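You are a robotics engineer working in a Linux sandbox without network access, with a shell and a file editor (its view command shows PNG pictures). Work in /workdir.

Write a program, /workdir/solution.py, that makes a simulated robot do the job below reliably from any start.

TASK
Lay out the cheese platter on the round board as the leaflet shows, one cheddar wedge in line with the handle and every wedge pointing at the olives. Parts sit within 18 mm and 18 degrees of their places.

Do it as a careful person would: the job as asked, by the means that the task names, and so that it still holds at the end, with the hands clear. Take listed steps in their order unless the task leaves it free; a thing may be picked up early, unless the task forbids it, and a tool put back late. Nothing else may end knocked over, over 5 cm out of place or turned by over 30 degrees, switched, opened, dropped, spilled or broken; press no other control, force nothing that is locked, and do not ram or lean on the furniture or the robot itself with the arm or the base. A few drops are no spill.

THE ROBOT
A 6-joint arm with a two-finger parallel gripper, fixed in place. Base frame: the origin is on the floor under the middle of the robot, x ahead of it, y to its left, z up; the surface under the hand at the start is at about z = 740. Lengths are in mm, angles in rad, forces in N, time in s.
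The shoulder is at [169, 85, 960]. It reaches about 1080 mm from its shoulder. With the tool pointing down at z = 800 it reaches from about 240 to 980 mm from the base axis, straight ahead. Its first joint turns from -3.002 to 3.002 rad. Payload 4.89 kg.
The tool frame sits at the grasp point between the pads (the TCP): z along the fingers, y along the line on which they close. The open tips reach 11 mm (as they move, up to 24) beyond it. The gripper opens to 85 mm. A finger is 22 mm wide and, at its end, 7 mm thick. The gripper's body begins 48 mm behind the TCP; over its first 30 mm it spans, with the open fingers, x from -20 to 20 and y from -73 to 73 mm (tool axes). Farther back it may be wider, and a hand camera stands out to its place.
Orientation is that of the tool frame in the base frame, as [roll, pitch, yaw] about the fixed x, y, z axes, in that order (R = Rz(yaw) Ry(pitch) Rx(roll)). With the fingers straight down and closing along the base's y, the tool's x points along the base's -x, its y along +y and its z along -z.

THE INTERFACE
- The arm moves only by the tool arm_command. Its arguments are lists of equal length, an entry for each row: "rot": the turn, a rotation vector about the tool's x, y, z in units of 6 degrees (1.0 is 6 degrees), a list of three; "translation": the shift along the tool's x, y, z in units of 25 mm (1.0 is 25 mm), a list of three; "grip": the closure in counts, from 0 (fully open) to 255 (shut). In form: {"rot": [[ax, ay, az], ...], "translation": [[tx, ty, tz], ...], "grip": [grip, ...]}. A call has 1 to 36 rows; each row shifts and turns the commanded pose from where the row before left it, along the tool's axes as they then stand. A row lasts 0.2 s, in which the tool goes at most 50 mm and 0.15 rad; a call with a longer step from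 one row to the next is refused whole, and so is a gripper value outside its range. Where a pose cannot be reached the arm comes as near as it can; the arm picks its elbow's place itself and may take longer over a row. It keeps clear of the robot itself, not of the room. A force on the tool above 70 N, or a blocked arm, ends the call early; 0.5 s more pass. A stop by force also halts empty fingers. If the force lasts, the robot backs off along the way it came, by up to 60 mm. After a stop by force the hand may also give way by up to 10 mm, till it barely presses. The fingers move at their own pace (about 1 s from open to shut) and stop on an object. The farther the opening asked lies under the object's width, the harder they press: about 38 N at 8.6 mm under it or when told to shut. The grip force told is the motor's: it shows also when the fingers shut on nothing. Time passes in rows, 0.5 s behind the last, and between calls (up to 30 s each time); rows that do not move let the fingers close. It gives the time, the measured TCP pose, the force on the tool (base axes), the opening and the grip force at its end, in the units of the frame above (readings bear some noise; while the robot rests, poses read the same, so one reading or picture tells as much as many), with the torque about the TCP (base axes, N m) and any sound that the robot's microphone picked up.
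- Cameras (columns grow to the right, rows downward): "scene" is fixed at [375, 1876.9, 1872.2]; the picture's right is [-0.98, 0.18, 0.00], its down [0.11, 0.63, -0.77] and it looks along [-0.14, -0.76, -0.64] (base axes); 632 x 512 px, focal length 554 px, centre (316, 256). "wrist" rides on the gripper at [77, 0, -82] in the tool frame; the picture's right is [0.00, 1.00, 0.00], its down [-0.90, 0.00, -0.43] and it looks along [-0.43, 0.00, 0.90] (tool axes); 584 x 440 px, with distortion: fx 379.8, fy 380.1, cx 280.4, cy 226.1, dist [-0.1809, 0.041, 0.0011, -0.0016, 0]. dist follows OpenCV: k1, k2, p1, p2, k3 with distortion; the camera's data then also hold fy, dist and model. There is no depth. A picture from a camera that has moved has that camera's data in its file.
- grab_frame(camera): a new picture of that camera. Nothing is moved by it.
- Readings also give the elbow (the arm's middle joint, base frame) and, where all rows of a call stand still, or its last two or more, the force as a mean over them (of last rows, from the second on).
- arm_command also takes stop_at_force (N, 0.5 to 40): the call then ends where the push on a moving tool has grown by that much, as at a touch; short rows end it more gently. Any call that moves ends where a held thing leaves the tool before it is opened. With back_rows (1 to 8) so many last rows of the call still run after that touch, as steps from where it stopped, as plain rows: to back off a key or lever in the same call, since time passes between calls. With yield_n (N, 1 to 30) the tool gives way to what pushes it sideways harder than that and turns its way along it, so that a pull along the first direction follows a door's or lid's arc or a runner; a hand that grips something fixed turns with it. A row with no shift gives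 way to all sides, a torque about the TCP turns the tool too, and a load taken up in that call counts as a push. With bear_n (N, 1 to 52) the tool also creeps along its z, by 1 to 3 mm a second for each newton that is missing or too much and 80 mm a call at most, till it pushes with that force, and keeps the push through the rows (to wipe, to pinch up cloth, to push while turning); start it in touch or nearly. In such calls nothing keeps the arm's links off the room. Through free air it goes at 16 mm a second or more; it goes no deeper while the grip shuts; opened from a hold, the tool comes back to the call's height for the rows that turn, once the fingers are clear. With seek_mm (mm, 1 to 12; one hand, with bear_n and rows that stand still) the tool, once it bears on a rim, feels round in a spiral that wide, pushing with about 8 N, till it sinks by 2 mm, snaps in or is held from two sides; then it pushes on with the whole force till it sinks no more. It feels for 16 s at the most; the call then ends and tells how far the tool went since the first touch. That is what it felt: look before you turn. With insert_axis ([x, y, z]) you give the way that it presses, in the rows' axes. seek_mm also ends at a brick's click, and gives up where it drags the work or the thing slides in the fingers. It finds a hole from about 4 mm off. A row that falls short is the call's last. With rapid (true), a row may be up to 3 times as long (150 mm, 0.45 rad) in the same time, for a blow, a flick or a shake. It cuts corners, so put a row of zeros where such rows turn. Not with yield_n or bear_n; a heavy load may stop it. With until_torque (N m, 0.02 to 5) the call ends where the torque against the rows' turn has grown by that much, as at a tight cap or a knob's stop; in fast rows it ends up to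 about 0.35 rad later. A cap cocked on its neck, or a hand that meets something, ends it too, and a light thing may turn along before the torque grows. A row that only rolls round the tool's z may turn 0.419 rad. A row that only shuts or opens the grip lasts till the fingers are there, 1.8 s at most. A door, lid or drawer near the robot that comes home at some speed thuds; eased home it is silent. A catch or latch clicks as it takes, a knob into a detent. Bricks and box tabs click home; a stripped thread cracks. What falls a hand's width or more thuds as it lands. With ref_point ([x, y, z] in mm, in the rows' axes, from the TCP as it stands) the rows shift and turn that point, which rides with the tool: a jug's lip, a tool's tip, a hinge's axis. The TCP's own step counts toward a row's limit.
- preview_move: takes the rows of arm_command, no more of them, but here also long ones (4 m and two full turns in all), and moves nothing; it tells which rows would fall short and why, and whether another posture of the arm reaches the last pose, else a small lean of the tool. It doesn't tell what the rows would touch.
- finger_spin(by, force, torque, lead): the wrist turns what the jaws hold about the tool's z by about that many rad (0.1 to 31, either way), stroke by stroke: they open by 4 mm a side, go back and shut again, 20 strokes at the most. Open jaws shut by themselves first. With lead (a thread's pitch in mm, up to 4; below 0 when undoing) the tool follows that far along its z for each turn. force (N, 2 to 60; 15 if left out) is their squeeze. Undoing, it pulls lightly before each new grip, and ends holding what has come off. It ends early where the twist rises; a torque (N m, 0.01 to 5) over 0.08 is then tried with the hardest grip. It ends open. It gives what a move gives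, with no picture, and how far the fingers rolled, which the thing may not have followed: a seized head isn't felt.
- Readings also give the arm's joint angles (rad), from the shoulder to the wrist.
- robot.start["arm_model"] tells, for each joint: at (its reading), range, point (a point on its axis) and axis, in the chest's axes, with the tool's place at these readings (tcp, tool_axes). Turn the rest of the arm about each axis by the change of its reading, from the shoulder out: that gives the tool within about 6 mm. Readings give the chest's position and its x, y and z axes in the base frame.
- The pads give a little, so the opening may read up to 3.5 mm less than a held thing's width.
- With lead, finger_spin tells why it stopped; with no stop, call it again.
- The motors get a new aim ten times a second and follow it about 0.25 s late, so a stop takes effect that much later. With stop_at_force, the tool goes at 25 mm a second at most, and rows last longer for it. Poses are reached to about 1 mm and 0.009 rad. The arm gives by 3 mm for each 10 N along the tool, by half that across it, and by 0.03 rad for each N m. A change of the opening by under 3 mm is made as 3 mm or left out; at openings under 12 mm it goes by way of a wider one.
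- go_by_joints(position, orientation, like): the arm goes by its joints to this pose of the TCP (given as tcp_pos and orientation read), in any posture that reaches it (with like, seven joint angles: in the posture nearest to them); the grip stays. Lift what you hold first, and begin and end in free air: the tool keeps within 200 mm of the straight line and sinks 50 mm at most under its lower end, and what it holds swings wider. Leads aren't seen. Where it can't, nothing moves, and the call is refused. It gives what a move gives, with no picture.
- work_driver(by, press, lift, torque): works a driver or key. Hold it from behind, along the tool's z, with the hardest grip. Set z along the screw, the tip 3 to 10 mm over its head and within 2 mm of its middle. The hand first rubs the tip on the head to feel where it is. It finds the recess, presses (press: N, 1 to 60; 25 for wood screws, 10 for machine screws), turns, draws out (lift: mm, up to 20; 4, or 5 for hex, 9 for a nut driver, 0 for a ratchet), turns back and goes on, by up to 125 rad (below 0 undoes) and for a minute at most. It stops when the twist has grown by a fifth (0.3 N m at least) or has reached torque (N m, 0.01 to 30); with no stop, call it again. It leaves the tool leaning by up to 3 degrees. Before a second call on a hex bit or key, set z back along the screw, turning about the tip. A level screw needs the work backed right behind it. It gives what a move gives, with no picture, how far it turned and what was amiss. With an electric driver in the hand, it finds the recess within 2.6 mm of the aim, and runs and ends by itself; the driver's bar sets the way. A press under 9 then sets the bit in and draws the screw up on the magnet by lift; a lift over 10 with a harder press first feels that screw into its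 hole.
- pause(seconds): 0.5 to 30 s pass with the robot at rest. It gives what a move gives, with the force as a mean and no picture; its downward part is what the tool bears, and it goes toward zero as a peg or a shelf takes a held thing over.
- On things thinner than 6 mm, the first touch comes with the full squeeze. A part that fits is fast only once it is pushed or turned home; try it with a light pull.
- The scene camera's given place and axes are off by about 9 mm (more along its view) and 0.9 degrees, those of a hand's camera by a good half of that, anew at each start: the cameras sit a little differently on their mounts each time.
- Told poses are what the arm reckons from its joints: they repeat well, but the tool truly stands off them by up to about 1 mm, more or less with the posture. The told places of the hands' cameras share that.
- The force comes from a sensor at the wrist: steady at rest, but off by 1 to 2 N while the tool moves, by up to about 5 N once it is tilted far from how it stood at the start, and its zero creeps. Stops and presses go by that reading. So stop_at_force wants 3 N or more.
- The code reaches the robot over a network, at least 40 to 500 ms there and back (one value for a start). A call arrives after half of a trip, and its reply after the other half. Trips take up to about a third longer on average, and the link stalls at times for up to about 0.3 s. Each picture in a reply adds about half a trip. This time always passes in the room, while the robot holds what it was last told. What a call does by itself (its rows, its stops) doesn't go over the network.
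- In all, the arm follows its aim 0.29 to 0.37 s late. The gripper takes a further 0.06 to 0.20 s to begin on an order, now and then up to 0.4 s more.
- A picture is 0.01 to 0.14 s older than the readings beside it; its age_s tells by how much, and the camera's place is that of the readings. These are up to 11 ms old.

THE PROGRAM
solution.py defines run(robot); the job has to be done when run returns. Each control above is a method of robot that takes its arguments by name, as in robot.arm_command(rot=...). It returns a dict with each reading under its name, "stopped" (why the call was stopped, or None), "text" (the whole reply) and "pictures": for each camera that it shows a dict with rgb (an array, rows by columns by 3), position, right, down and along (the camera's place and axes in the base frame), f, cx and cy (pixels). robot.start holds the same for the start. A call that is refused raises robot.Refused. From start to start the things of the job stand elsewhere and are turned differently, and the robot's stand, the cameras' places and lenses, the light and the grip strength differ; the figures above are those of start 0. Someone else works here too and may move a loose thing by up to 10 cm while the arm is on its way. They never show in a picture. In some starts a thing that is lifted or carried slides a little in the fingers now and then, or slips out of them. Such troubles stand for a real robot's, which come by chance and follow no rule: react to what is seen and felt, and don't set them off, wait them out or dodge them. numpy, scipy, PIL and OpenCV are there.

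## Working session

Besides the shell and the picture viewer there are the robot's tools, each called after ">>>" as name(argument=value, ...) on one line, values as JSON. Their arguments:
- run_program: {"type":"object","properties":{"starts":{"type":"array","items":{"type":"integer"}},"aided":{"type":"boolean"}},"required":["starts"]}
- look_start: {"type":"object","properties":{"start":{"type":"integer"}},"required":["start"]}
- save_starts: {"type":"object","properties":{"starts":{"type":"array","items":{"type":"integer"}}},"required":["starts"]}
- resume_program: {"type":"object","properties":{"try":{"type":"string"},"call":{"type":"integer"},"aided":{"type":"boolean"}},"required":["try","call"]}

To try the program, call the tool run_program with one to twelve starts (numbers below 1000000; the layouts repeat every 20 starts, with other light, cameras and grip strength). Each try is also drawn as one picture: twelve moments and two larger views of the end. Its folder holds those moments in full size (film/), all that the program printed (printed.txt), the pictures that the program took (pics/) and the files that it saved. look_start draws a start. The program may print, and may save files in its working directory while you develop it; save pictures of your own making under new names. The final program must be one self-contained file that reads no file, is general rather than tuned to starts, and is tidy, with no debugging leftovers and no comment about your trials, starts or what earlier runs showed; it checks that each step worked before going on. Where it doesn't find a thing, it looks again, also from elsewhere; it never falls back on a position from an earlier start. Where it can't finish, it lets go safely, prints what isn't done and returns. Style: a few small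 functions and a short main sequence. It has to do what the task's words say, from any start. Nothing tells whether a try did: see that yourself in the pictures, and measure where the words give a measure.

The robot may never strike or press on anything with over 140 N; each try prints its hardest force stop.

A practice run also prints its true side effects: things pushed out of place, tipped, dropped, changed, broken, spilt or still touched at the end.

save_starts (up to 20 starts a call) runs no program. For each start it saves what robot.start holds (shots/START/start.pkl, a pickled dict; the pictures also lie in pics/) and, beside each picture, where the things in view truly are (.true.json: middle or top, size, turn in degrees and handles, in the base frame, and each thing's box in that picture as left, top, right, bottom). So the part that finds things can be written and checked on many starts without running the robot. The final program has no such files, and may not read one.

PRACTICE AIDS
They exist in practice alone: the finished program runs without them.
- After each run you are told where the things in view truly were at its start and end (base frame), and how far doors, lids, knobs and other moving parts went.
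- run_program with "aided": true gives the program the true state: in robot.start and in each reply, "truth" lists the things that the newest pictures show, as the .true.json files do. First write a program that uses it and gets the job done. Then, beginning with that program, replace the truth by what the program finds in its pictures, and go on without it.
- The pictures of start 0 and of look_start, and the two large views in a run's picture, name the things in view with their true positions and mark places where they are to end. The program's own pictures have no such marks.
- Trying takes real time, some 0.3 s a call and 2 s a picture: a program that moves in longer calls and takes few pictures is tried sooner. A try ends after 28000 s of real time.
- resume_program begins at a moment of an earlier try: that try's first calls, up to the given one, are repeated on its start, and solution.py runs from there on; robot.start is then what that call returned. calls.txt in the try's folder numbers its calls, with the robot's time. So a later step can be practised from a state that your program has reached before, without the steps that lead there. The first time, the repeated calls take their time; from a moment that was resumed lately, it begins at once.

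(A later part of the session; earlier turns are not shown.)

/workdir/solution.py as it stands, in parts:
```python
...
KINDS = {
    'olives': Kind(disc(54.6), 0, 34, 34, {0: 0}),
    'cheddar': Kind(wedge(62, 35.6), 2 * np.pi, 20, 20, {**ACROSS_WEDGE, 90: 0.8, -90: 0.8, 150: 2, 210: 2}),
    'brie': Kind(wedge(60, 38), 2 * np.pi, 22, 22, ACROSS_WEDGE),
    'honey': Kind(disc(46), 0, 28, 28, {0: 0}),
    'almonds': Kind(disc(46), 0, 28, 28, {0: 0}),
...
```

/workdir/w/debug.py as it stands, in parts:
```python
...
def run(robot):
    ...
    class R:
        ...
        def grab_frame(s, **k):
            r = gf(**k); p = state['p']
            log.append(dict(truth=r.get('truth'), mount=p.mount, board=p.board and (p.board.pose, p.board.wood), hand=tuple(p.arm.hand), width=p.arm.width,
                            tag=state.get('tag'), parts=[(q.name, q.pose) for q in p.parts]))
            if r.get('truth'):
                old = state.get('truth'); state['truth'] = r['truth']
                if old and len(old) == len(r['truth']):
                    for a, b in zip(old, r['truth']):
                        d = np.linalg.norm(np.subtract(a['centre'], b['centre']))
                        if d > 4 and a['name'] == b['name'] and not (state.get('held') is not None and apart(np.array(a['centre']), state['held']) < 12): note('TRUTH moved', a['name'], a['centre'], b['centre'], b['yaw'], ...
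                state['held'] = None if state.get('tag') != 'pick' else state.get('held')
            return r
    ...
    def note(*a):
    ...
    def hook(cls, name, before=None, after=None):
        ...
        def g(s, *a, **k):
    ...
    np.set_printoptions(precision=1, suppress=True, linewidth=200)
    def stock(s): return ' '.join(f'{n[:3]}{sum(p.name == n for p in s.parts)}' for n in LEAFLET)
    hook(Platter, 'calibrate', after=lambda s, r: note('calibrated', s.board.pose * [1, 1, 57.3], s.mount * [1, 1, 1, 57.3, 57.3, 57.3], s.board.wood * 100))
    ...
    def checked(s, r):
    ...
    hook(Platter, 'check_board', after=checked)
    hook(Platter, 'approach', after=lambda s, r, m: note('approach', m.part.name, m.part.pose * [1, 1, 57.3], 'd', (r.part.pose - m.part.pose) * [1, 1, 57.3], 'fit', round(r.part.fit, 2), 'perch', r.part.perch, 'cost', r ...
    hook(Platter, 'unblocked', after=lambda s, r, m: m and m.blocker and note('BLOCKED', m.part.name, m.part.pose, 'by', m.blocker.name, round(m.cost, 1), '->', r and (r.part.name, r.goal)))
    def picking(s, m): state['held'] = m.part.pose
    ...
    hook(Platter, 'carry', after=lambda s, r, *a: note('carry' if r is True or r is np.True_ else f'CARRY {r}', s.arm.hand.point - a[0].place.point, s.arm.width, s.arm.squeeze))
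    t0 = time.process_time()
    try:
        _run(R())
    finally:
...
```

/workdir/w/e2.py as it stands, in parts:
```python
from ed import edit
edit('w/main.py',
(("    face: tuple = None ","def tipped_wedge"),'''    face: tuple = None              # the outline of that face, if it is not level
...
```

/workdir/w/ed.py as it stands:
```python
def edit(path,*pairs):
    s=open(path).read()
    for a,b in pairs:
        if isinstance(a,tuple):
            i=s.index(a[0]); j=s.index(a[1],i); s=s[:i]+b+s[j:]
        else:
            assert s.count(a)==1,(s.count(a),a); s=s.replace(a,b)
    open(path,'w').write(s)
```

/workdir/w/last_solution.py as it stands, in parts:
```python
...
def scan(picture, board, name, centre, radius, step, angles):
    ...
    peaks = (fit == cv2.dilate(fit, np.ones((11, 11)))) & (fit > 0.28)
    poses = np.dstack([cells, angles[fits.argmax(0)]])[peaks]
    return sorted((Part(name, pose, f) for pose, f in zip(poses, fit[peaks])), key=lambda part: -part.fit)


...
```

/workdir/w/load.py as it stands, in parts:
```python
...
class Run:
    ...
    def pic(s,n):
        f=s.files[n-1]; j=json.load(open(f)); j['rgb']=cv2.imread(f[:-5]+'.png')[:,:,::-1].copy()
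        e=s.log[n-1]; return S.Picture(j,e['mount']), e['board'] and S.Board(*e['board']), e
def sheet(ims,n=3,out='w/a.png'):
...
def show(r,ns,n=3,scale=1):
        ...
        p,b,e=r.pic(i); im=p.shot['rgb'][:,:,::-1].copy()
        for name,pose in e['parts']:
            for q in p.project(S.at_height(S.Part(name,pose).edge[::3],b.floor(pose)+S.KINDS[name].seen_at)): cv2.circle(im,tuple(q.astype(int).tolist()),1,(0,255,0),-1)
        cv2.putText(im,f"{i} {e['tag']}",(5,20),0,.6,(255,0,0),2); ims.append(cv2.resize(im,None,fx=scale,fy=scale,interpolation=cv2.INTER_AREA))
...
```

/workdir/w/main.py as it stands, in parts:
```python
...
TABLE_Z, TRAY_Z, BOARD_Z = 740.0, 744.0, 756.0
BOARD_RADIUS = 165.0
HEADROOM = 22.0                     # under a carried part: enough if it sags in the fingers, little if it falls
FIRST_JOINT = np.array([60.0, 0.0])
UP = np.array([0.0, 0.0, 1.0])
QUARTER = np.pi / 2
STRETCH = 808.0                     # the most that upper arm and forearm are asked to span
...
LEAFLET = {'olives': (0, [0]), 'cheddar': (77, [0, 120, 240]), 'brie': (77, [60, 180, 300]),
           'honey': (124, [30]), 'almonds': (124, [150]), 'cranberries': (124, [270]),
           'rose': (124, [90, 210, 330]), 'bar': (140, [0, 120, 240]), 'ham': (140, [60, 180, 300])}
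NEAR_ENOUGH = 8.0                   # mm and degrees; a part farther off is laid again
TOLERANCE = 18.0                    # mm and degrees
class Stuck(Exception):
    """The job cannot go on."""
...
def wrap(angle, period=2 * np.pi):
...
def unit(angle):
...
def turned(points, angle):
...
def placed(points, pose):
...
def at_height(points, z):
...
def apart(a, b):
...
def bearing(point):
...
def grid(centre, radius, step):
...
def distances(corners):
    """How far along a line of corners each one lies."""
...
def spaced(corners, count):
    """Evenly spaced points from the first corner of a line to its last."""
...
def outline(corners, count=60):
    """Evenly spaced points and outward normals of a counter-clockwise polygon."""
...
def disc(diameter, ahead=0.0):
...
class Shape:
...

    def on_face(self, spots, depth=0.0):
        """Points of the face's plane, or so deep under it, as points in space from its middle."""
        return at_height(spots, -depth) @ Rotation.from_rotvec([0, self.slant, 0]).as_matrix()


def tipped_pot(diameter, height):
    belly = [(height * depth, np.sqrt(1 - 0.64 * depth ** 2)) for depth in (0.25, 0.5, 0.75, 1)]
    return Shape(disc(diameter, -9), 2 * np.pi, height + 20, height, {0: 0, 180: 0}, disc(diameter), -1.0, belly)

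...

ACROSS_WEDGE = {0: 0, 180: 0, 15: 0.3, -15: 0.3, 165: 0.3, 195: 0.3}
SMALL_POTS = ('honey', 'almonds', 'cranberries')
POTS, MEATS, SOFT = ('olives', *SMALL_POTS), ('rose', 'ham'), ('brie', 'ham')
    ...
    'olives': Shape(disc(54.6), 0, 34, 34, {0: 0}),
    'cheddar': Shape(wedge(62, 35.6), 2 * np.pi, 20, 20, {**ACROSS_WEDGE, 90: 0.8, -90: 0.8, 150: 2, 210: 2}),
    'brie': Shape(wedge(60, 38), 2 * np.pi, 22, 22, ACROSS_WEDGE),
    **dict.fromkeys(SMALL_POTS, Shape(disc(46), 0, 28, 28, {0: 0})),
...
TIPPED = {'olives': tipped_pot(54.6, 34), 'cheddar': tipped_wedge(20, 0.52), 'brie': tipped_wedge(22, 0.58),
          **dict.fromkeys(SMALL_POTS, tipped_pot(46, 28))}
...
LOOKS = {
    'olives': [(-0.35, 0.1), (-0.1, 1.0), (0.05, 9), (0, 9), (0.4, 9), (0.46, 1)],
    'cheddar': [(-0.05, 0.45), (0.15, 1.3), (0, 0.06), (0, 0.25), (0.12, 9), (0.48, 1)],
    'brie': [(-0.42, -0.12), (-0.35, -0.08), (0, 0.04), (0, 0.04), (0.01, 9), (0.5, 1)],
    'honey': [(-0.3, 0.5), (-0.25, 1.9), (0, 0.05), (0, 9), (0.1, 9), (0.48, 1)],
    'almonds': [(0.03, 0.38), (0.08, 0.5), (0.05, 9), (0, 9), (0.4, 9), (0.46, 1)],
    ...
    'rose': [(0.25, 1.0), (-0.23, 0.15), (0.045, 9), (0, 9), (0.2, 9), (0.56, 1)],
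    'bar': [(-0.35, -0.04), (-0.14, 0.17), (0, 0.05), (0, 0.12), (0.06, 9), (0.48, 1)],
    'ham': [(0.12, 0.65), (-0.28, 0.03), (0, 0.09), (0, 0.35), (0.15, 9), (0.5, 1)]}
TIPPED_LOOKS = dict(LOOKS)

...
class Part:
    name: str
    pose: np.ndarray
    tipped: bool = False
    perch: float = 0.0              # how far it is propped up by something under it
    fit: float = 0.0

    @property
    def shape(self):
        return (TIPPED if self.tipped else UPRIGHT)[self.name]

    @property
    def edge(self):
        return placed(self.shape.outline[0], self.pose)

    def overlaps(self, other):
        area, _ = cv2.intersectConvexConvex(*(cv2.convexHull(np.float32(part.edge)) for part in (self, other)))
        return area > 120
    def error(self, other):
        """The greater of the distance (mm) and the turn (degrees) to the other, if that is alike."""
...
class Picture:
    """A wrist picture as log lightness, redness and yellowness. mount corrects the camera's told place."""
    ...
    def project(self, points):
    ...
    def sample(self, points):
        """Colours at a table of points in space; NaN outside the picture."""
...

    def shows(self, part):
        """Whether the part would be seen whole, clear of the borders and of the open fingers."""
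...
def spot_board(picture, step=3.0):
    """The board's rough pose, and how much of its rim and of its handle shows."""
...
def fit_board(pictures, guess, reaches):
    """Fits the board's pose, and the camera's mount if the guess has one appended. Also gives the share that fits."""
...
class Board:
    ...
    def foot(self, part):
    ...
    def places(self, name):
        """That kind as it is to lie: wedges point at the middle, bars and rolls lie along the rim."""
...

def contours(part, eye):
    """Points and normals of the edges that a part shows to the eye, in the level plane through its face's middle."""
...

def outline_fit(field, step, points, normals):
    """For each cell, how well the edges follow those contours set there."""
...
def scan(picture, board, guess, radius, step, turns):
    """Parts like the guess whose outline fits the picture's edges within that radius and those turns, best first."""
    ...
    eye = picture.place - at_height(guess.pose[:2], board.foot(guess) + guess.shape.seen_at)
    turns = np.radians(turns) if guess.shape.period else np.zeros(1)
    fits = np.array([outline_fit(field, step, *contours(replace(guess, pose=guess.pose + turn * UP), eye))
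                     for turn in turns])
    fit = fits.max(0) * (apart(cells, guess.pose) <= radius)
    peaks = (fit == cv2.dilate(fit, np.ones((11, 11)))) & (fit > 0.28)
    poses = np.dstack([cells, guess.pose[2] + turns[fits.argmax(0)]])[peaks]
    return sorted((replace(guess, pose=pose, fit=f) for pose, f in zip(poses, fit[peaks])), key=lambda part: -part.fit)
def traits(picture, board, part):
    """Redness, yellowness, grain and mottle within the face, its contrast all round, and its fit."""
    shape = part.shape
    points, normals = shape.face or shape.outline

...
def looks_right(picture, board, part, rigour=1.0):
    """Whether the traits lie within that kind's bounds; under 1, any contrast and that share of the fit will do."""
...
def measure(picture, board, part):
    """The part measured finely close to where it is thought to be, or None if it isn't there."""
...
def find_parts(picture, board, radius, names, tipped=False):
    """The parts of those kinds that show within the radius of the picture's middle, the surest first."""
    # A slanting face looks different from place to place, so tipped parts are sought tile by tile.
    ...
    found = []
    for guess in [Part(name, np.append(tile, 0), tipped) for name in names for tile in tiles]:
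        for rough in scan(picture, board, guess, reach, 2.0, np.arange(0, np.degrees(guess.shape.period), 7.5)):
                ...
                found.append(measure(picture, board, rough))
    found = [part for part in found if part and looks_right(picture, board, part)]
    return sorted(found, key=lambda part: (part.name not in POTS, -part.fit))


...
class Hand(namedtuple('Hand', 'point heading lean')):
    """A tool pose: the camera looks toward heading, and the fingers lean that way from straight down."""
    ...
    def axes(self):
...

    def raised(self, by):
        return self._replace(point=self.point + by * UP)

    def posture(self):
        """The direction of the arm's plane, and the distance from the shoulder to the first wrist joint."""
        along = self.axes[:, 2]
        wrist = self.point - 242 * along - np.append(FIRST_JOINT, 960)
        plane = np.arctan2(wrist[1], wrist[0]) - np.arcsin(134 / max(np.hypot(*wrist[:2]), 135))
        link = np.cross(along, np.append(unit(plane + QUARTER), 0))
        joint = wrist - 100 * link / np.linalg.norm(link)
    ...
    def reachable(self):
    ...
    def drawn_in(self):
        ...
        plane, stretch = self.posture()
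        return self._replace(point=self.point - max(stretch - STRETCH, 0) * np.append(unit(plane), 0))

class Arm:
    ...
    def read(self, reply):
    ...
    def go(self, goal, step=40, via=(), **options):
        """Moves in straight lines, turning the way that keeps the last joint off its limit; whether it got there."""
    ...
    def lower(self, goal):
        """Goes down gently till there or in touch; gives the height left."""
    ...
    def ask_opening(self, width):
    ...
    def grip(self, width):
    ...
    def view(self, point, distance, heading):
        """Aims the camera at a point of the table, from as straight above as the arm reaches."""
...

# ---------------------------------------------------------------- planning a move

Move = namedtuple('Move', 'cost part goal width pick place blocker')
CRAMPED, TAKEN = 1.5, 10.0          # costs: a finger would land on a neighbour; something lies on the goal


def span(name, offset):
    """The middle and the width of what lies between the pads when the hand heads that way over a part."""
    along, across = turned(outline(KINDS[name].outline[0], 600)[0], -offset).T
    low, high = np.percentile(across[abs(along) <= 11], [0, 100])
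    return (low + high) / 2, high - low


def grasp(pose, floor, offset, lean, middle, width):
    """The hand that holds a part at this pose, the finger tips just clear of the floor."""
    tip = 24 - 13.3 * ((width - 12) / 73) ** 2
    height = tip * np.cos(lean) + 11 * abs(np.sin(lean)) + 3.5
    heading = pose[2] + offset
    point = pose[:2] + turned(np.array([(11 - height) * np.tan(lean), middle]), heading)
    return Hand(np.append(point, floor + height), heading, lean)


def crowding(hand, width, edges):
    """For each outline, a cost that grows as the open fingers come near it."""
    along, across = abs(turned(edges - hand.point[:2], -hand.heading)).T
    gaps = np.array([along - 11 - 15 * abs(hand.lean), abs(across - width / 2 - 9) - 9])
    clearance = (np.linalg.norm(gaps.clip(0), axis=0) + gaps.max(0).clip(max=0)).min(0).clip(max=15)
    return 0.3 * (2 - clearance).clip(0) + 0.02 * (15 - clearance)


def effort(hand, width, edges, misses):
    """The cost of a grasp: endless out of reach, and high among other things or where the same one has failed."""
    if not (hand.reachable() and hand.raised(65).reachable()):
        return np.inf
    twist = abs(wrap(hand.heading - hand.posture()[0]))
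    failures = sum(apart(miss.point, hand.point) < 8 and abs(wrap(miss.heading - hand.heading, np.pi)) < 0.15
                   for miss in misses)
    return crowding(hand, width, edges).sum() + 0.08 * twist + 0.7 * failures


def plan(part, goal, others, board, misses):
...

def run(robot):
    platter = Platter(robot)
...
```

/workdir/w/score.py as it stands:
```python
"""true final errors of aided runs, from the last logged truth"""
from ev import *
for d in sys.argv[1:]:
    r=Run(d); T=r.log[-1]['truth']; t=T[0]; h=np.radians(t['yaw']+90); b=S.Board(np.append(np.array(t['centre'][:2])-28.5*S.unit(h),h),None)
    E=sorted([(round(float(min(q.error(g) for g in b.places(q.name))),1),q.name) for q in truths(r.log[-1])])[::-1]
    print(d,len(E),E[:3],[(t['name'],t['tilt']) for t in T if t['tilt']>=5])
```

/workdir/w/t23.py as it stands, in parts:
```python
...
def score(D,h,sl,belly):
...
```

```bash
cd /workdir; export OMP_NUM_THREADS=1 OPENBLAS_NUM_THREADS=1; cat > w/e3.py <<'E'
from ed import edit
s=open('w/main.py').read()
i=s.index("# ---------------------------------------------------------------- planning a move")
s=s[:i]+'''# ---------------------------------------------------------------- planning a move

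Move = namedtuple('Move', 'cost part goal width pick place blocker')
CRAMPED, TAKEN = 1.5, 10.0          # costs: a finger would land on a neighbour; something lies on the goal
LEANS = [0, 8, -8, -14, -20, -25, -30, -35, -40]
RIGHTING = 48                       # degrees by which a tipped pot is swung up; it settles the rest of the way


def span(shape, offset):
    """The middle and the width of what lies between the pads when the hand heads that way over a part."""
    along, across = turned(outline(shape.outline[0], 600)[0], -offset).T
    low, high = np.percentile(across[abs(along) <= 11], [0, 100])
    return (low + high) / 2, high - low


def grasp(part, floor, offset, lean, middle, width):
    """The hand that holds the part, a pot by its rim, with the finger tips just clear of the floor."""
    tip = 24 - 13.3 * ((width - 12) / 73) ** 2
    height = tip * np.cos(lean) + 11 * abs(np.sin(lean)) + 3.5
    waist, heading = part.shape.seen_at if part.name in POTS else 11, part.pose[2] + offset
    point = part.pose[:2] + turned(np.array([(waist - height) * np.tan(lean), middle]), heading)
    return Hand(np.append(point, floor + height), heading, lean)


def crowding(hand, width, edges):
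    """For each outline, a cost that grows as the open fingers come near it."""
    along, across = abs(turned(edges - hand.point[:2], -hand.heading)).T
    gaps = np.array([along - 11 - 15 * abs(hand.lean), abs(across - width / 2 - 9) - 9])
    clearance = (np.linalg.norm(gaps.clip(0), axis=0) + gaps.max(0).clip(max=0)).min(0).clip(max=15)
    return 0.3 * (2 - clearance).clip(0) + 0.02 * (15 - clearance)


def effort(hand, width, edges, board, misses):
    """The cost of a grasp: endless out of reach, and high among other things or where the same one has failed."""
    if not (hand.reachable() and hand.raised(65).reachable()) or board.under_leaflet(hand.wrist):
        return np.inf
    twist = abs(wrap(hand.heading - hand.posture()[0]))
    failures = sum(apart(miss.point, hand.point) < 8 and abs(wrap(miss.heading - hand.heading, np.pi)) < 0.15
                   for miss in misses)
    return crowding(hand, width, edges).sum() + 0.08 * twist + 0.7 * failures


def plan(part, goal, others, board, misses):
    """The cheapest way to take the part to the goal, or None; with the neighbour that is in its way, if any."""
    edges = np.array([other.edge for other in others]).reshape(-1, 60, 2)
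    taken = TAKEN * (apart(edges[:, :, None], goal.edge).min((1, 2)) < 3)
    rim = placed(disc(2 * BOARD_RADIUS)[0], board.pose)

    def best(thing, lean):
        floor = board.foot(thing)
        around = edges if floor >= BOARD_Z else np.vstack([edges, rim[None]])
        hands = [grasp(thing, floor, offset + spin, np.radians(lean), middle, width)
                 for spin in np.arange(0, 6.28, thing.shape.period or np.radians(15))]
        return min(((effort(hand, width, around, board, misses), hand) for hand in hands), key=lambda pair: pair[0])

    moves = []
    for offset, cost in zip(np.radians(list(part.shape.grips)), part.shape.grips.values()):
        middle, width = span(part.shape, offset)
        swing = RIGHTING * round(np.cos(offset)) * (part.tipped != goal.tipped)
        for lean in [lean for lean in LEANS if lean + swing in LEANS]:
            (taking, pick), (laying, place) = best(part, lean), best(goal, lean + swing)
            if taking + laying < np.inf:
                trouble = taken + crowding(pick, width, edges) + crowding(place, width, edges)
                blocker = others[trouble.argmax()] if trouble.max(initial=0) > CRAMPED else None
                moves.append(Move(cost + taking + laying + taken.sum() + 2 * abs(pick.lean),
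                                  part, goal, width, pick, place, blocker))
                break
    return min(moves, key=lambda move: move.cost, default=None)


def skyline(part, others, board, cell=3.0, size=500):
    """A function that gives the least height at which the part's foot, and the fingers, pass over points."""
    def index(points):
        return np.rint((points - board.pose[:2]) / cell + size / 2).astype(np.int32).clip(0, size - 1)

    def widened(by):
        across = 2 * round((apart(part.edge, part.pose).max() + by) / cell) + 1
        return cv2.dilate(tops, cv2.getStructuringElement(cv2.MORPH_ELLIPSE, (across, across)))

    unseen = 30 if STOCK - Counter(thing.name for thing in [part, *others]) else 0      # it may lie anywhere
    tops = np.full((size, size), BOARD_Z + unseen, np.float32)
    for other in others:
        top = max(board.foot(other) + other.shape.height, BOARD_Z + unseen)
        cv2.fillConvexPoly(tops, index(other.edge), float(top))
    least = np.maximum(widened(2) + HEADROOM, widened(12) + 3).T
    return lambda points: least[tuple(np.moveaxis(index(points), -1, 0))]


def route(move, others, board):
    """A low way for the held part's foot: round the other things where it can, else over them."""
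    height = skyline(move.part, others, board)
    ring = unit(np.radians(np.arange(-90, 270, 15)))
    far_side = np.minimum(205 * ring[:13], [185, 205])          # on the near side the table ends
    stops = np.vstack([move.part.pose[:2], move.goal.pose[:2], placed(np.vstack([140 * ring, far_side]), board.pose)])
    lines = np.linspace(stops[:, None], stops, 80)
    risk = 0.3 * (height(lines) - BOARD_Z - HEADROOM) + 2 * (abs(apart(lines, board.pose) - BOARD_RADIUS) < 18)
    costs = apart(stops[:, None], stops) * (1 + risk.mean(0)) + 5
    previous, order = shortest_path(costs, indices=0, return_predecessors=True)[1], [1]
    while order[0] != 0:
        order.insert(0, previous[order[0]])
    points = spaced(stops[order], 150)
    way = distances(points)
    return at_height(points, (height(points) - (abs(way[:, None] - way) - 15).clip(0)).max(1))


# ---------------------------------------------------------------- the job

class Platter:
    """What is known of the board and the parts, and the steps that change it."""

    def __init__(self, robot):
        self.robot, self.arm = robot, Arm(robot)
        self.mount, self.board = np.zeros(6), None
        self.parts, self.tray_spots, self.misses = [], [], []
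        self.searched_out = STOCK   # the count of parts that a whole search has left as it was

    @property
    def stock(self):
        return Counter(part.name for part in self.parts)

    def snap(self):
        return Picture(self.robot.grab_frame(camera='wrist')['pictures']['wrist'], self.mount)

    def view_board(self, centre, turn=0.0):
        heading = bearing(centre) + turn
        self.arm.view(centre[:2] + 45 * unit(heading), 440, heading)
        return self.snap()

    def find_board(self):
        """Sweeps the table for the board; gives its rough pose and a picture of it from above."""
        for distance, direction in [(d, a) for d in (450, 330) for a in (-0.25, 0.45, -0.95, 1.15)]:
            self.arm.go(Hand(np.append(FIRST_JOINT + distance * unit(direction), 1200), direction, 0.0))
            pose, rim, _ = spot_board(self.snap())
            for turn in (0, -1.2, 1.2) if rim > 0.4 else ():
                picture = self.view_board(pose, turn)
                pose, rim, handle = spot_board(picture)
                if rim > 0.55 and handle > 0.65:
                    return pose, picture
        raise Stuck('the board was not found')

    def calibrate(self):
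        """Fits the board's pose and the camera's mount together, from views all round, high and low."""
        for _ in range(3):
            pose, picture = self.find_board()
            wood = np.nanmedian(picture.sample(at_height(grid(pose[:2], 110, 3), BOARD_Z)), (0, 1))[1:]
            pictures = [picture, self.view_board(pose, -1.6), self.view_board(pose, 1.6)]
            for ahead, aside, turn in ((100, 0, 2.0), (40, 130, 0.0), (100, 0, 0.0), (40, -130, 0.0), (100, 0, -2.2)):
                heading = bearing(pose) + turn
                spot = pose[:2] + turned(np.array([ahead, aside]), heading)
                self.arm.go(Hand(np.append(spot, BOARD_Z + 100), heading, 0.0))
                pictures.append(self.snap())
            x, share = fit_board(pictures, np.append(pose, self.mount), (16, 8, 3))
            if share > 0.35:
                self.mount, self.board = x[3:], Board(x[:3], x[:3], wood)
                return
        raise Stuck('the board could not be measured')

    def take_stock(self, picture, radius):
        """Brings the list of parts up to date with a picture; whether all that should show were still there."""
        in_view = [old for old in self.parts if picture.shows(old) and apart(old.pose, picture.centre) < radius]
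        fresh = [measure(picture, self.board, old) for old in in_view]
        self.parts = [old for old in self.parts if old not in in_view] + list(filter(None, fresh))
        lost = [name for name in STOCK - self.stock if name in TIPPED and self.tray_spots]
        found = find_parts(picture, self.board, radius, LEAFLET) + find_parts(picture, self.board, radius, lost, True)
        for part in sorted(found, key=lambda part: (part.name not in POTS, -part.fit)):
            if not self.board.under_leaflet(part.pose) and not any(map(part.overlaps, self.parts)):
                self.parts.append(part)
        return None not in fresh

    def check_board(self):
        """Measures the board and all that lies on it anew, from a second side if something seems gone."""
        for turn in (0.0, -1.2):
            picture = self.view_board(self.board.pose, turn)
            pose, share = fit_board([picture], self.board.pose, (6, 3))
            if share < 0.6:
                pose, picture = self.find_board()
                pose, _ = fit_board([picture], pose, (6, 3))
            self.board.pose = pose
            if self.take_stock(picture, 240):
                return

    def survey(self, point, turn=0.0):
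        heading = bearing(point) + turn
        if not self.board.under_leaflet(point) and self.arm.view(point[:2] + 35 * unit(heading), 380, heading):
            self.take_stock(self.snap(), 260)

    def lookouts(self):
        """Points to survey, with turns of the hand: the trays on both sides of the board first."""
        trays = [(0, 330), (0, -330)]
        spots = trays + [(0, 0), (120, 380), (120, -380), (-170, 330), (-170, -330), (-220, 0), (0, 480), (0, -480)]
        return [(placed(np.array(spot), self.board.found_at), turn)
                for spot, turn in zip(trays + spots + trays, [0, 0] + [-1.3] * len(spots) + [1.3, 1.3])]

    def survey_trays(self):
        for lookout in self.lookouts()[:2]:
            self.survey(*lookout)
        self.tray_spots = [part.pose for part in self.parts]
        self.search(self.board.pose)

    def search(self, near):
        """Looks round, first near that point, till every part is accounted for."""
        elsewhere = sorted(self.lookouts(), key=lambda lookout: apart(lookout[0], near))
        for lookout in [(near, turn) for turn in (0, -1.3, 1.3)] + elsewhere:
            if self.stock in (STOCK, self.searched_out):
                return
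            self.survey(*lookout)
        self.searched_out = self.stock

    def open_places(self, name, tolerance=NEAR_ENOUGH):
        return [goal for goal in self.board.places(name) if all(goal.error(p) >= tolerance for p in self.parts)]

    def loose(self, name):
        return [part for part in self.parts
                if part.name == name and all(part.error(goal) >= NEAR_ENOUGH for goal in self.board.places(name))]

    def parking(self, part):
        """The roomiest spots on the trays. A tipped pot comes upright there; a wedge is still to be toppled."""
        edges = np.vstack([other.edge for other in self.parts if other is not part])
        spots = sorted(self.tray_spots, key=lambda spot: -apart(edges, spot).min())[:6]
        return [Part(part.name, spot, part.tipped and part.name not in POTS) for spot in spots]

    def best_move(self, part, goals):
        others = [other for other in self.parts if other is not part]
        moves = filter(None, (plan(part, goal, others, self.board, self.misses) for goal in goals))
        return min(moves, key=lambda move: move.cost + apart(part.pose, move.goal.pose) / 1000, default=None)

    def unblocked(self, move):
        """That move, or first one that takes the thing in its way to its own place or back to a tray."""
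        if move and move.blocker:
            stray = move.blocker in self.loose(move.blocker.name) and not move.blocker.tipped
            goals = self.open_places(move.blocker.name) if stray else []
            clearing = self.best_move(move.blocker, goals + self.parking(move.blocker))
            if clearing and clearing.cost < move.cost:
                return self.unblocked(clearing)
        return move if move and move.cost < TAKEN else None

    def next_move(self, name):
        """A move toward laying that kind, for the loose part nearest the board's middle; looks round if need be."""
        for lookout in [None] + self.lookouts():
            if lookout:
                self.survey(*lookout)
            goals = self.open_places(name)
            if not goals:
                break
            for part in sorted(self.loose(name), key=lambda part: apart(part.pose, self.board.pose)):
                move = self.unblocked(self.best_move(part, self.parking(part) if part.tipped else goals))
                if move:
                    return move
        return None

    def approach(self, move):
        """Comes down over the part, measuring it till two looks agree; gives the move made exact, or None."""
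        self.arm.ask_opening(move.width + 12)
        for height in (65, 38, 38, 38):
            self.arm.go(move.pick.raised(height))
            picture, old = self.snap(), move.part
            guesses = [old] + [replace(old, perch=perch) for perch in (10, 20) if height == 65]
            part = next(filter(None, (measure(picture, self.board, guess) for guess in guesses)), None)
            self.parts.remove(old)
            if part is None:
                return None
            self.parts.append(part)
            move = self.best_move(part, [move.goal])
            if move is None or move.cost >= TAKEN:
                return None
            self.arm.ask_opening(move.width + 12)
            if height == 38 and part.error(old) < 3.5 and abs(wrap(move.pick.heading - self.arm.hand.heading)) < 0.2:
                return move
        return None

    def pick(self, move):
        """Lowers the open fingers round the part and closes them; whether they hold it."""
        self.arm.go(move.pick.raised(38))
        if self.arm.lower(move.pick) > min(move.part.shape.height, 28) - 12:
            return False
        self.arm.grip(move.width - (3.8 if move.part.name in SOFT else 6.5))
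        return self.arm.width < move.width + 3 and (self.arm.squeeze > 1.5 or move.part.name == 'ham')

    def carry(self, move):
        """Takes the held part to its goal and sets it down; False if it didn't get there."""
        start = self.arm.hand
        end = move.place.raised(start.point[2] - move.pick.point[2])
        via = route(move, self.parts, self.board) + (end.point[2] - self.board.foot(move.goal)) * UP
        arrived = (self.arm.go(start.raised(via[0, 2] - start.point[2]), step=12)
                   and self.arm.go(end.raised(via[-1, 2] - end.point[2]), step=25, via=via[3:-3]))
        if arrived:
            self.arm.lower(end)
        elif self.arm.squeeze > 1.5:
            self.arm.lower(self.arm.hand.raised(end.point[2] - self.arm.hand.point[2] - 16))
        return arrived

    def rise(self):
        self.arm.go(self.arm.hand.raised(max(BOARD_Z + 85 - self.arm.hand.point[2], 0)), step=20)

    def topple(self, move):
        """Tips a wedge from its side onto its face with the shut fingers, toward the middle of its tray."""
        wedge = move.goal.pose
        inward = np.mean([spot - wedge for spot in self.tray_spots if apart(spot, wedge) < 200], 0)[:2]
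        along, side = unit(wedge[2]), unit(wedge[2] + QUARTER)
        side *= np.copysign(1, side @ inward)
        beside = move.place.moved(np.append(15 * along - (move.width / 2 + 13) * side, 13))
        self.arm.grip(0)
        if self.arm.go(beside.raised(40)) and self.arm.lower(beside) < 5:
            self.arm.go(beside.moved(np.append(34 * side, 20)), step=3)
        self.rise()

    def lay(self, move):
        """Makes one move, and leaves the hand empty and clear whatever comes of it."""
        move = self.approach(move)
        if move is None:
            return
        held = self.pick(move)
        if held:
            self.parts.remove(move.part)
        else:
            self.misses.append(move.pick)
        arrived = held and self.carry(move)
        self.arm.grip(move.width + 11)
        self.rise()
        if arrived and move.goal.tipped:
            self.topple(move)
        elif arrived:
            self.parts.append(move.goal)

    def lay_kind(self, name):
        for _ in range(STOCK[name] + 3):
            move = self.next_move(name)
            if move is None:
                return
            self.lay(move)
            last_at = self.arm.hand.point
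            self.check_board()
            self.search(last_at)

    def undone(self):
        return [name for name in LEAFLET for _ in self.open_places(name, TOLERANCE)]


'''+s[s.index("def run(robot)"):]
open('w/main.py','w').write(s)
edit('w/main.py',
("NEAR_ENOUGH = 8.0 ","STOCK = Counter({name: len(degrees) for name, (_, degrees) in LEAFLET.items()})\nNEAR_ENOUGH = 8.0 "),
("1 - 0.64 * depth","1 - 0.6 * depth"),
("height, {0: 0, 180: 0}, disc(diameter), -1.0, belly)","height, ABOUT_AXIS, disc(diameter), -1.05, belly)"),
("ACROSS_WEDGE = {","ABOUT_AXIS = {"),("{**ACROSS_WEDGE,","{**ABOUT_AXIS,"),("22, 22, ACROSS_WEDGE)","22, 22, ABOUT_AXIS)"),
('''    pose: np.ndarray
    wood: np.ndarray

''','''    pose: np.ndarray
    found_at: np.ndarray
    wood: np.ndarray

    def under_leaflet(self, point):
        """Whether a point lies where the leaflet stands, beyond the handle; its drawings are no parts."""
        ahead, aside = turned(point[:2] - self.found_at[:2], -self.found_at[2])
        return ahead > 215 and abs(aside) < 260

'''),
('''    def raised(self, by):
        return self._replace(point=self.point + by * UP)
''','''    @property
    def wrist(self):
        return self.point - 242 * self.axes[:, 2]

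    def moved(self, shift):
        return self._replace(point=self.point + shift)

    def raised(self, by):
        return self.moved(by * UP)
'''),
('''        along = self.axes[:, 2]
        wrist = self.point - 242 * along - np.append(FIRST_JOINT, 960)
''','''        wrist = self.wrist - np.append(FIRST_JOINT, 960)
'''),
("np.cross(along, np.append","np.cross(self.axes[:, 2], np.append"),
("self._replace(point=self.point - max(stretch - STRETCH, 0) * np.append(unit(plane), 0))","self.moved(min(STRETCH - stretch, 0) * np.append(unit(plane), 0))"),
('''radius of the picture's middle, the surest first."""''','''radius of the picture's middle."""'''),
('''    found = [part for part in found if part and looks_right(picture, board, part)]
    return sorted(found, key=lambda part: (part.name not in POTS, -part.fit))
''','''    return [part for part in found if part and looks_right(picture, board, part)]
'''),
("TIPPED_LOOKS = dict(LOOKS)",'''TIPPED_LOOKS = {
    'cheddar': [(-0.05, 0.45), (0.15, 1.3), (0, 0.06), (0, 0.25), (0, 9), (0.5, 1)],
    'brie': [(-0.35, -0.04), (-0.1, 0.3), (0, 0.04), (0, 0.12), (0, 9), (0.48, 1)],
    **dict.fromkeys(POTS, [(-0.35, 0.55), (-0.45, 1.9), (0, 9), (0, 9), (0.05, 9), (0.46, 1)])}'''))
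edit('w/load.py',("S.Board(*e['board'])","S.Board(e['board'][0],e['board'][0],e['board'][1])"),
("for name,pose in e['parts']:\n            for q in p.project(S.at_height(S.Part(name,pose).edge[::3],b.floor(pose)+S.KINDS[name].seen_at))","for a in e['parts']:\n            t=S.Part(*a)\n            for q in p.project(S.at_height(t.edge[::3],b.foot(t)+t.shape.seen_at))"))
edit('w/debug.py',("(q.name, q.pose) for","(q.name, q.pose, q.tipped) for"),
("f'{n[:3]}{sum(p.name == n for p in s.parts)}'","f'{n[:3]}{sum(p.name == n for p in s.parts)}' + '*' * sum(p.name == n and p.tipped for p in s.parts)"),
("(r.part.name, r.goal)","(r.part.name, r.goal.pose)"),
("    t0 = time","    hook(Platter, 'topple', after=lambda s, r, m: note('TOPPLE', m.goal.name, m.goal.pose * [1, 1, 57.3]))\n    t0 = time"),
("note('approach', m.part.name,","note('TIPPED' if m.part.tipped else 'approach', m.part.name,"))
edit('w/score.py',("h),None)","h),None,None)"))
E
PYTHONPATH=w python w/e3.py; cat > w/t24.py <<'E'
"""tipped finds in survey/check pictures: false and true"""
from ev import *
import time
def job(a):
    d,n=a; r=RUNS[d]; p,b,e=r.pic(n); out=[]
    if b is None: return out
    t0=time.process_time()
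    up=S.find_parts(p,b,260,S.LEAFLET); known=[S.Part(*a) for a in e['parts']]
    F=S.find_parts(p,b,260,['cheddar','brie','almonds','olives'],True); seen=[]
    for f in sorted(F,key=lambda f:-f.fit):
        if b.under_leaflet(f.pose) or any(f.name==g.name and f.overlaps(g) for g in seen): continue
        seen.append(f)
        o=[(u.name,round(float(u.fit),2)) for u in sorted(up,key=lambda u:-u.fit) if f.overlaps(u)][:1]
        T=[(t['name'][-13:],t['tilt']) for t in e['truth'] or [] if np.hypot(*(f.pose[:2]-t['centre'][:2]))<25 and 'board' not in t['name']]
        out.append(f"{d[5:]} {n} {f.name} {f.pose[:2].round()} {S.traits(p,b,f).round(2)} up{o} true{T[:1]}")
    return out+[f'cpu {time.process_time()-t0:.0f}'][:n==10]
if __name__=='__main__':
    RUNS={}; J=[]
    for a in sys.argv[1:]:
        d,ns=a.split(':'); d=glob.glob(f'runs/{d}')[0]; RUNS[d]=Run(d); J+=[(d,int(n)) for n in ns.split(',')]
    print('\n'.join(sum(Pool(2).map(job,J,1),[])))
E
python w/t24.py 020_start29:10,11,42,44,46,89,91 020_start24:10,11,39,42,46,48 019_start29:24,26 020_start33:10,11,40,65 020_start38:10,11,65 | cut -c1-190
```

```text
020_start29 10 brie [708. 120.] [-0.17  0.02  0.02  0.03  0.33  0.53] up[('bar', 0.6)] true[]
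cpu 42
020_start29 42 almonds [ 480. -326.] [0.23 0.36 0.14 0.16 0.53 0.63] up[] true[('almond pot', 57)]
020_start29 42 olives [ 486. -319.] [0.22 0.31 0.18 0.45 0.07 0.53] up[] true[('almond pot', 57)]
020_start29 44 almonds [ 480. -325.] [0.2  0.26 0.07 0.18 0.22 0.52] up[] true[('almond pot', 57)]
020_start29 46 almonds [ 479. -325.] [0.17 0.2  0.05 0.22 0.18 0.53] up[] true[('almond pot', 57)]
020_start29 89 almonds [ 381. -413.] [ 0.3  -0.26  0.3   0.23  0.41  0.54] up[] true[]
020_start29 89 almonds [ 480. -325.] [0.2  0.27 0.07 0.2  0.22 0.51] up[] true[('almond pot', 57)]
020_start29 91 almonds [ 381. -413.] [ 0.29 -0.26  0.26  0.28  0.3   0.54] up[] true[]
020_start29 91 almonds [ 479. -325.] [0.17 0.22 0.06 0.21 0.17 0.52] up[] true[('almond pot', 57)]
020_start24 10 brie [1055.   30.] [-0.15  0.02  0.    0.01  0.01  0.5 ] up[] true[]
020_start24 10 brie [997.  16.] [-0.15  0.01  0.    0.01  0.01  0.48] up[] true[]
cpu 44
020_start24 39 almonds [ 470. -384.] [0.26 0.82 0.02 0.12 0.72 0.56] up[('honey', 0.68)] true[('honey pot', 0)]
020_start24 39 olives [ 423. -416.] [0.14 0.12 0.2  0.55 0.07 0.55] up[] true[('almond pot', 0)]
020_start24 42 olives [ 423. -415.] [0.15 0.15 0.2  0.56 0.05 0.56] up[] true[('almond pot', 0)]
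020_start24 42 almonds [ 470. -384.] [0.26 0.81 0.02 0.09 0.64 0.56] up[('honey', 0.68)] true[('honey pot', 0)]
020_start24 46 brie [ 677. -157.] [-0.19  0.07  0.01  0.05  0.19  0.61] up[] true[('ck brie wedge', 90)]
020_start24 48 brie [ 677. -157.] [-0.18  0.08  0.02  0.04  0.19  0.61] up[] true[('ck brie wedge', 90)]
020_start24 48 almonds [ 470. -384.] [0.27 0.83 0.02 0.11 0.52 0.57] up[('honey', 0.68)] true[('honey pot', 0)]
020_start24 48 olives [ 423. -415.] [0.14 0.15 0.17 0.56 0.1  0.54] up[] true[('almond pot', 0)]
019_start29 24 cheddar [935. 126.] [0.21 0.76 0.01 0.04 1.16 0.74] up[] true[('cheddar wedge', 90)]
019_start29 24 brie [712. 117.] [-0.18  0.02  0.01  0.02  0.33  0.53] up[('bar', 0.6)] true[]
019_start29 24 brie [1085.  278.] [-0.14  0.06  0.01  0.02  0.04  0.52] up[] true[]
019_start29 26 cheddar [936. 127.] [0.22 0.82 0.01 0.06 1.22 0.75] up[] true[('cheddar wedge', 90)]
019_start29 26 brie [754. 178.] [-0.2   0.    0.01  0.03  0.31  0.61] up[('bar', 0.63)] true[('ry cheese bar', 0)]
019_start29 26 brie [797. 239.] [-0.21 -0.    0.01  0.03  0.3   0.54] up[('bar', 0.59)] true[('ry cheese bar', 0)]
019_start29 26 brie [711. 118.] [-0.2   0.01  0.01  0.03  0.32  0.54] up[('bar', 0.62)] true[]
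020_start33 10 brie [720. 166.] [-0.33 -0.01  0.01  0.07  0.26  0.6 ] up[('bar', 0.62)] true[('ry cheese bar', 0)]
020_start33 10 brie [670. 111.] [-0.29  0.01  0.01  0.06  0.28  0.59] up[('bar', 0.61)] true[]
020_start33 10 olives [949.  62.] [-0.34 -0.31  0.02  0.04  0.05  0.48] up[('cheddar', 0.72)] true[]
020_start33 10 olives [840. -56.] [-0.34 -0.3   0.02  0.04  0.07  0.47] up[('cheddar', 0.68)] true[]
cpu 39
020_start33 40 almonds [538. -33.] [0.2  0.27 0.11 0.13 0.14 0.5 ] up[('almonds', 0.63)] true[('almond pot', 0)]
020_start38 10 brie [1150.  280.] [-0.15  0.04  0.01  0.03  0.01  0.67] up[] true[]
020_start38 10 brie [1163.  233.] [-0.17  0.07  0.01  0.05  0.05  0.54] up[] true[]
020_start38 10 brie [771. 141.] [-0.19  0.01  0.01  0.02  0.29  0.53] up[('bar', 0.63)] true[]
cpu 38
020_start38 65 almonds [ 795. -145.] [0.23 0.9  0.02 0.21 0.42 0.58] up[('honey', 0.65)] true[('honey pot', 0)]
020_start38 65 almonds [714.  33.] [-0.06 -0.05  0.01  0.03  0.05  0.51] up[('bar', 0.62)] true[]
```

```bash
cd /workdir; export OMP_NUM_THREADS=1 OPENBLAS_NUM_THREADS=1; cat > w/e4.py <<'E'
from ed import edit
edit('w/main.py',
(("def contours(","def outline_fit("),'''def contours(part, angle, eye):
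    """Points and normals of the edges that a part so turned shows to the eye, in the level plane through its face."""
    def silhouette(points):
        level, rise = turned(points[:, :2], angle), points[:, 2:]
        return outline(cv2.convexHull(np.float32(level + (level - eye[:2]) * rise / (eye[2] - rise)))[:, 0])

    bodies = [part.shape.body, part.shape.mouth] if part.name in POTS else [part.shape.body]
    return np.hstack([silhouette(body) for body in bodies])


'''),
('''    turns = np.radians(turns) if guess.shape.period else np.zeros(1)
    fits = np.array([outline_fit(field, step, *contours(replace(guess, pose=guess.pose + turn * UP), eye))
                     for turn in turns])
''','''    angles = guess.pose[2] + np.radians(turns if guess.shape.period else [0])
    fits = np.array([outline_fit(field, step, *contours(guess, angle, eye)) for angle in angles])
'''),
("guess.pose[2] + turns[fits.argmax(0)]","angles[fits.argmax(0)]"),
('''    def on_face(self, spots, depth=0.0):
        """Points of the face's plane, or so deep under it, as points in space from its middle."""
        return at_height(spots, -depth) @ Rotation.from_rotvec([0, self.slant, 0]).as_matrix()
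''','''    def __post_init__(self):
        spots, normals = self.face = self.face or self.outline
        self.body = np.vstack([self.on_face(share * spots, depth) for depth, share in [(0, 1), *self.belly]])
        self.mouth = self.on_face(spots - 3.2 * normals)

    def on_face(self, spots, depth=0.0):
        """Points of the face's plane, or so deep under it, as points in space from its middle."""
        return at_height(spots, -depth) @ Rotation.from_rotvec([0, self.slant, 0]).as_matrix()
'''),
("points, normals = shape.face or shape.outline","points, normals = shape.face"),
("for name in names for tile in tiles]:","for name in names for tile in tiles if picture.covers(tile)]:"),
('''    def shows(self, part):''','''    def covers(self, point):
        return bool(np.all(abs(self.project(at_height(point, BOARD_Z)) - (292, 220)) < (310, 240)))

    def shows(self, part):'''),
("(0, 0.12), (0, 9), (0.48, 1)],\n    **dict","(0, 0.12), (0.06, 9), (0.48, 1)],\n    **dict"),
("(0.05, 9), (0.46, 1)])}","(0.12, 9), (0.48, 1)])}"))
E
PYTHONPATH=w python w/e4.py; cat > w/t25.py <<'E'
from load import *
import cProfile,pstats,time
cv2.setNumThreads(1)
r=Run('runs/020_start24'); p,b,e=r.pic(42)
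t=time.process_time(); F=S.find_parts(p,b,240,S.LEAFLET); print(time.process_time()-t,[(f.name,f.pose[:2].round()) for f in F if f.name=='brie'])
for T in ([732,-118,.1],[745,-67,-.35]):
    g=S.Part('brie',np.array(T,float)); c=S.scan(p,b,g,8,.75,np.arange(-9,10,1.5))[0]; print(p.shows(c),c.pose,S.traits(p,b,c))
pr=cProfile.Profile(); pr.enable(); S.find_parts(p,b,240,['almonds'],True); pr.disable(); pstats.Stats(pr).sort_stats('cumtime').print_stats(8)
E
python w/t25.py | grep -v '^$' | cut -c1-150
```

```text
3.5057862499999994 [('brie', array([ 732., -117.]))]
True [ 732.   -117.25    0.1 ] [-0.3   -0.262  0.003  0.009  0.231  0.512]
False [745.75 -67.    -0.35] [-0.295 -0.257  0.003  0.009  0.093  0.574]
         745696 function calls in 11.505 seconds
   Ordered by: cumulative time
   List reduced from 197 to 8 due to restriction <8>
   ncalls  tottime  percall  cumtime  percall filename:lineno(function)
        1    0.002    0.002   11.505   11.505 /workdir/w/main.py:420(find_parts)
      118    0.062    0.001   11.244    0.095 /workdir/w/main.py:362(scan)
     3249    0.210    0.000    9.243    0.003 /workdir/w/main.py:354(outline_fit)
     3249    0.082    0.000    8.915    0.003 {built-in method builtins.sum}
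     9747    0.317    0.000    8.833    0.001 /workdir/w/main.py:359(<genexpr>)
     6498    8.516    0.001    8.516    0.001 {filter2D}
       69    0.001    0.000    4.993    0.072 /workdir/w/main.py:412(measure)
     3249    0.032    0.000    1.323    0.000 /workdir/w/main.py:344(contours)
```

```bash
cd /workdir; export OMP_NUM_THREADS=1 OPENBLAS_NUM_THREADS=1; awk '$2>765 && $2<775' runs/020_start29/calls.txt; echo; awk '$2>309 && $2<316' runs/020_start24/calls.txt; echo; awk '$2>98 && $2<105' runs/019_start29/calls.txt
cat > w/mk.py <<'E'
"""practice build; with a run given, its tray spots are put in for a resumed try"""
from load import *
s=open('w/main.py').read()+open('w/debug.py').read()
if len(sys.argv)>1 and sys.argv[1].startswith('runs'):
    spots=[np.round(a[1],2).tolist() for a in Run(sys.argv[1]).log[11]['parts']]
    s=s.replace("self.tray_spots = [part.pose for part in self.parts]",f"self.tray_spots = [np.array(p) for p in {spots}]")
for f in sys.argv[1:]:
    if f.endswith('.py'): s+=open(f).read()
open('solution.py','w').write(s)
E
python w/mk.py runs/020_start29; python -c "import solution"
```

```text
257 765.9 s arm_command
258 768.0 s arm_command
259 769.3 s arm_command
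260 773.4 s arm_command
261 773.7 s grab_frame

154 309.8 s arm_command
155 311.7 s arm_command
156 312.8 s arm_command
157 315.5 s arm_command
158 315.6 s grab_frame

46 98.4 s arm_command
47 100.5 s arm_command
48 101.6 s arm_command
49 104.9 s arm_command
```

>>> resume_program(try="020_start29", call=260, aided=true)

```text
start 29: the program ran to its end; ended at 1914 s after 275 calls; force stops 0; side effects: none; picture: runs/021_start29/film.png
truly, at the start (base frame, mm): round board middle [629.0, -134.0, 748.0], turned -135.0 degrees; small olive bowl middle [444.0, -400.0, 761.0], turned -130.0 degrees; thick cheddar wedge middle [956.0, 126.0, 754.0], turned -35.0 degrees; thick brie wedge middle [876.0, 183.0, 755.0], turned -32.0 degrees; cranberry cheese bar middle [798.0, 238.0, 753.0], turned -120.0 degrees; ham roll middle [326.0, -202.0, 753.0], turned -133.0 degrees; honey pot middle [445.0, -304.0, 758.0], turned -130.0 degrees; salami rose middle [382.0, -250.0, 756.0], turned -130.0 degrees; thick cheddar wedge middle [913.0, 66.0, 754.0], turned -31.0 degrees; thick brie wedge middle [833.0, 123.0, 755.0], turned -35.0 degrees; cranberry cheese bar middle [755.0, 178.0, 753.0], turned -124.0 degrees; ham roll middle [278.0, -259.0, 753.0], turned -130.0 degrees; almond pot middle [388.0, -353.0, 758.0], turned -130.0 degrees; salami rose middle [334.0, -307.0, 756.0], turned -80.0 degrees; thick cheddar wedge middle [870.0, 6.0, 754.0], turned -27.0 degrees; thick brie wedge middle [790.0, 63.0, 755.0], turned -38.0 degrees
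truly, at the end (base frame, mm): round board middle [629.0, -134.0, 748.0], turned -135.0 degrees; small olive bowl middle [609.0, -113.0, 773.0], turned -103.0 degrees; thick cheddar wedge middle [533.0, -134.0, 766.0], turned -164.0 degrees; thick brie wedge middle [553.0, -57.0, 767.0], turned 135.0 degrees; cranberry cheese bar middle [474.0, -149.0, 765.0], turned -165.0 degrees; ham roll middle [510.0, -15.0, 765.0], turned -45.0 degrees; honey pot middle [728.0, -145.0, 770.0], turned -54.0 degrees; salami rose middle [489.0, -82.0, 768.0], turned -161.0 degrees; thick cheddar wedge middle [628.0, -36.0, 766.0], turned 75.0 degrees; thick brie wedge middle [589.0, -188.0, 767.0], turned -105.0 degrees; cranberry cheese bar middle [644.0, 22.0, 765.0], turned -105.0 degrees; ham roll middle [572.0, -249.0, 765.0], turned -105.0 degrees; almond pot middle [576.0, 7.0, 770.0], turned -120.0 degrees; salami rose middle [641.0, -233.0, 768.0], turned -19.0 degrees; thick cheddar wedge middle [664.0, -168.0, 766.0], turned -44.0 degrees; thick brie wedge middle [683.0, -92.0, 767.0], turned 15.0 degrees
The platter is laid out.
1199.8 #28 TIPPED almonds [ 379.7 -412.6   16.5] d [ 0.8 -0.8  4.5] fit 0.69 perch 0.0 cost 0.42 w 46.0 lean 8 420
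1235.8 #30 LOST at hover almonds [789.   63.    5.6]
1240.1 #31 CHECK oli1 che3 bri3 hon1 alm0 cra1* ros3 bar3 ham3 worst ('cheddar', 3.3)
1523.4 #50 TIPPED almonds [ 478.5 -323.7   10.5] d [ 0.8 -2.2  3. ] fit 0.68 perch 0.0 cost 0.45 w 46.0 lean 8 440 4 events
time 1913.6 cpu 576 pics 84 worst [('cheddar', 3.3), ('brie', 3.1), ('ham', 2.5)]
```

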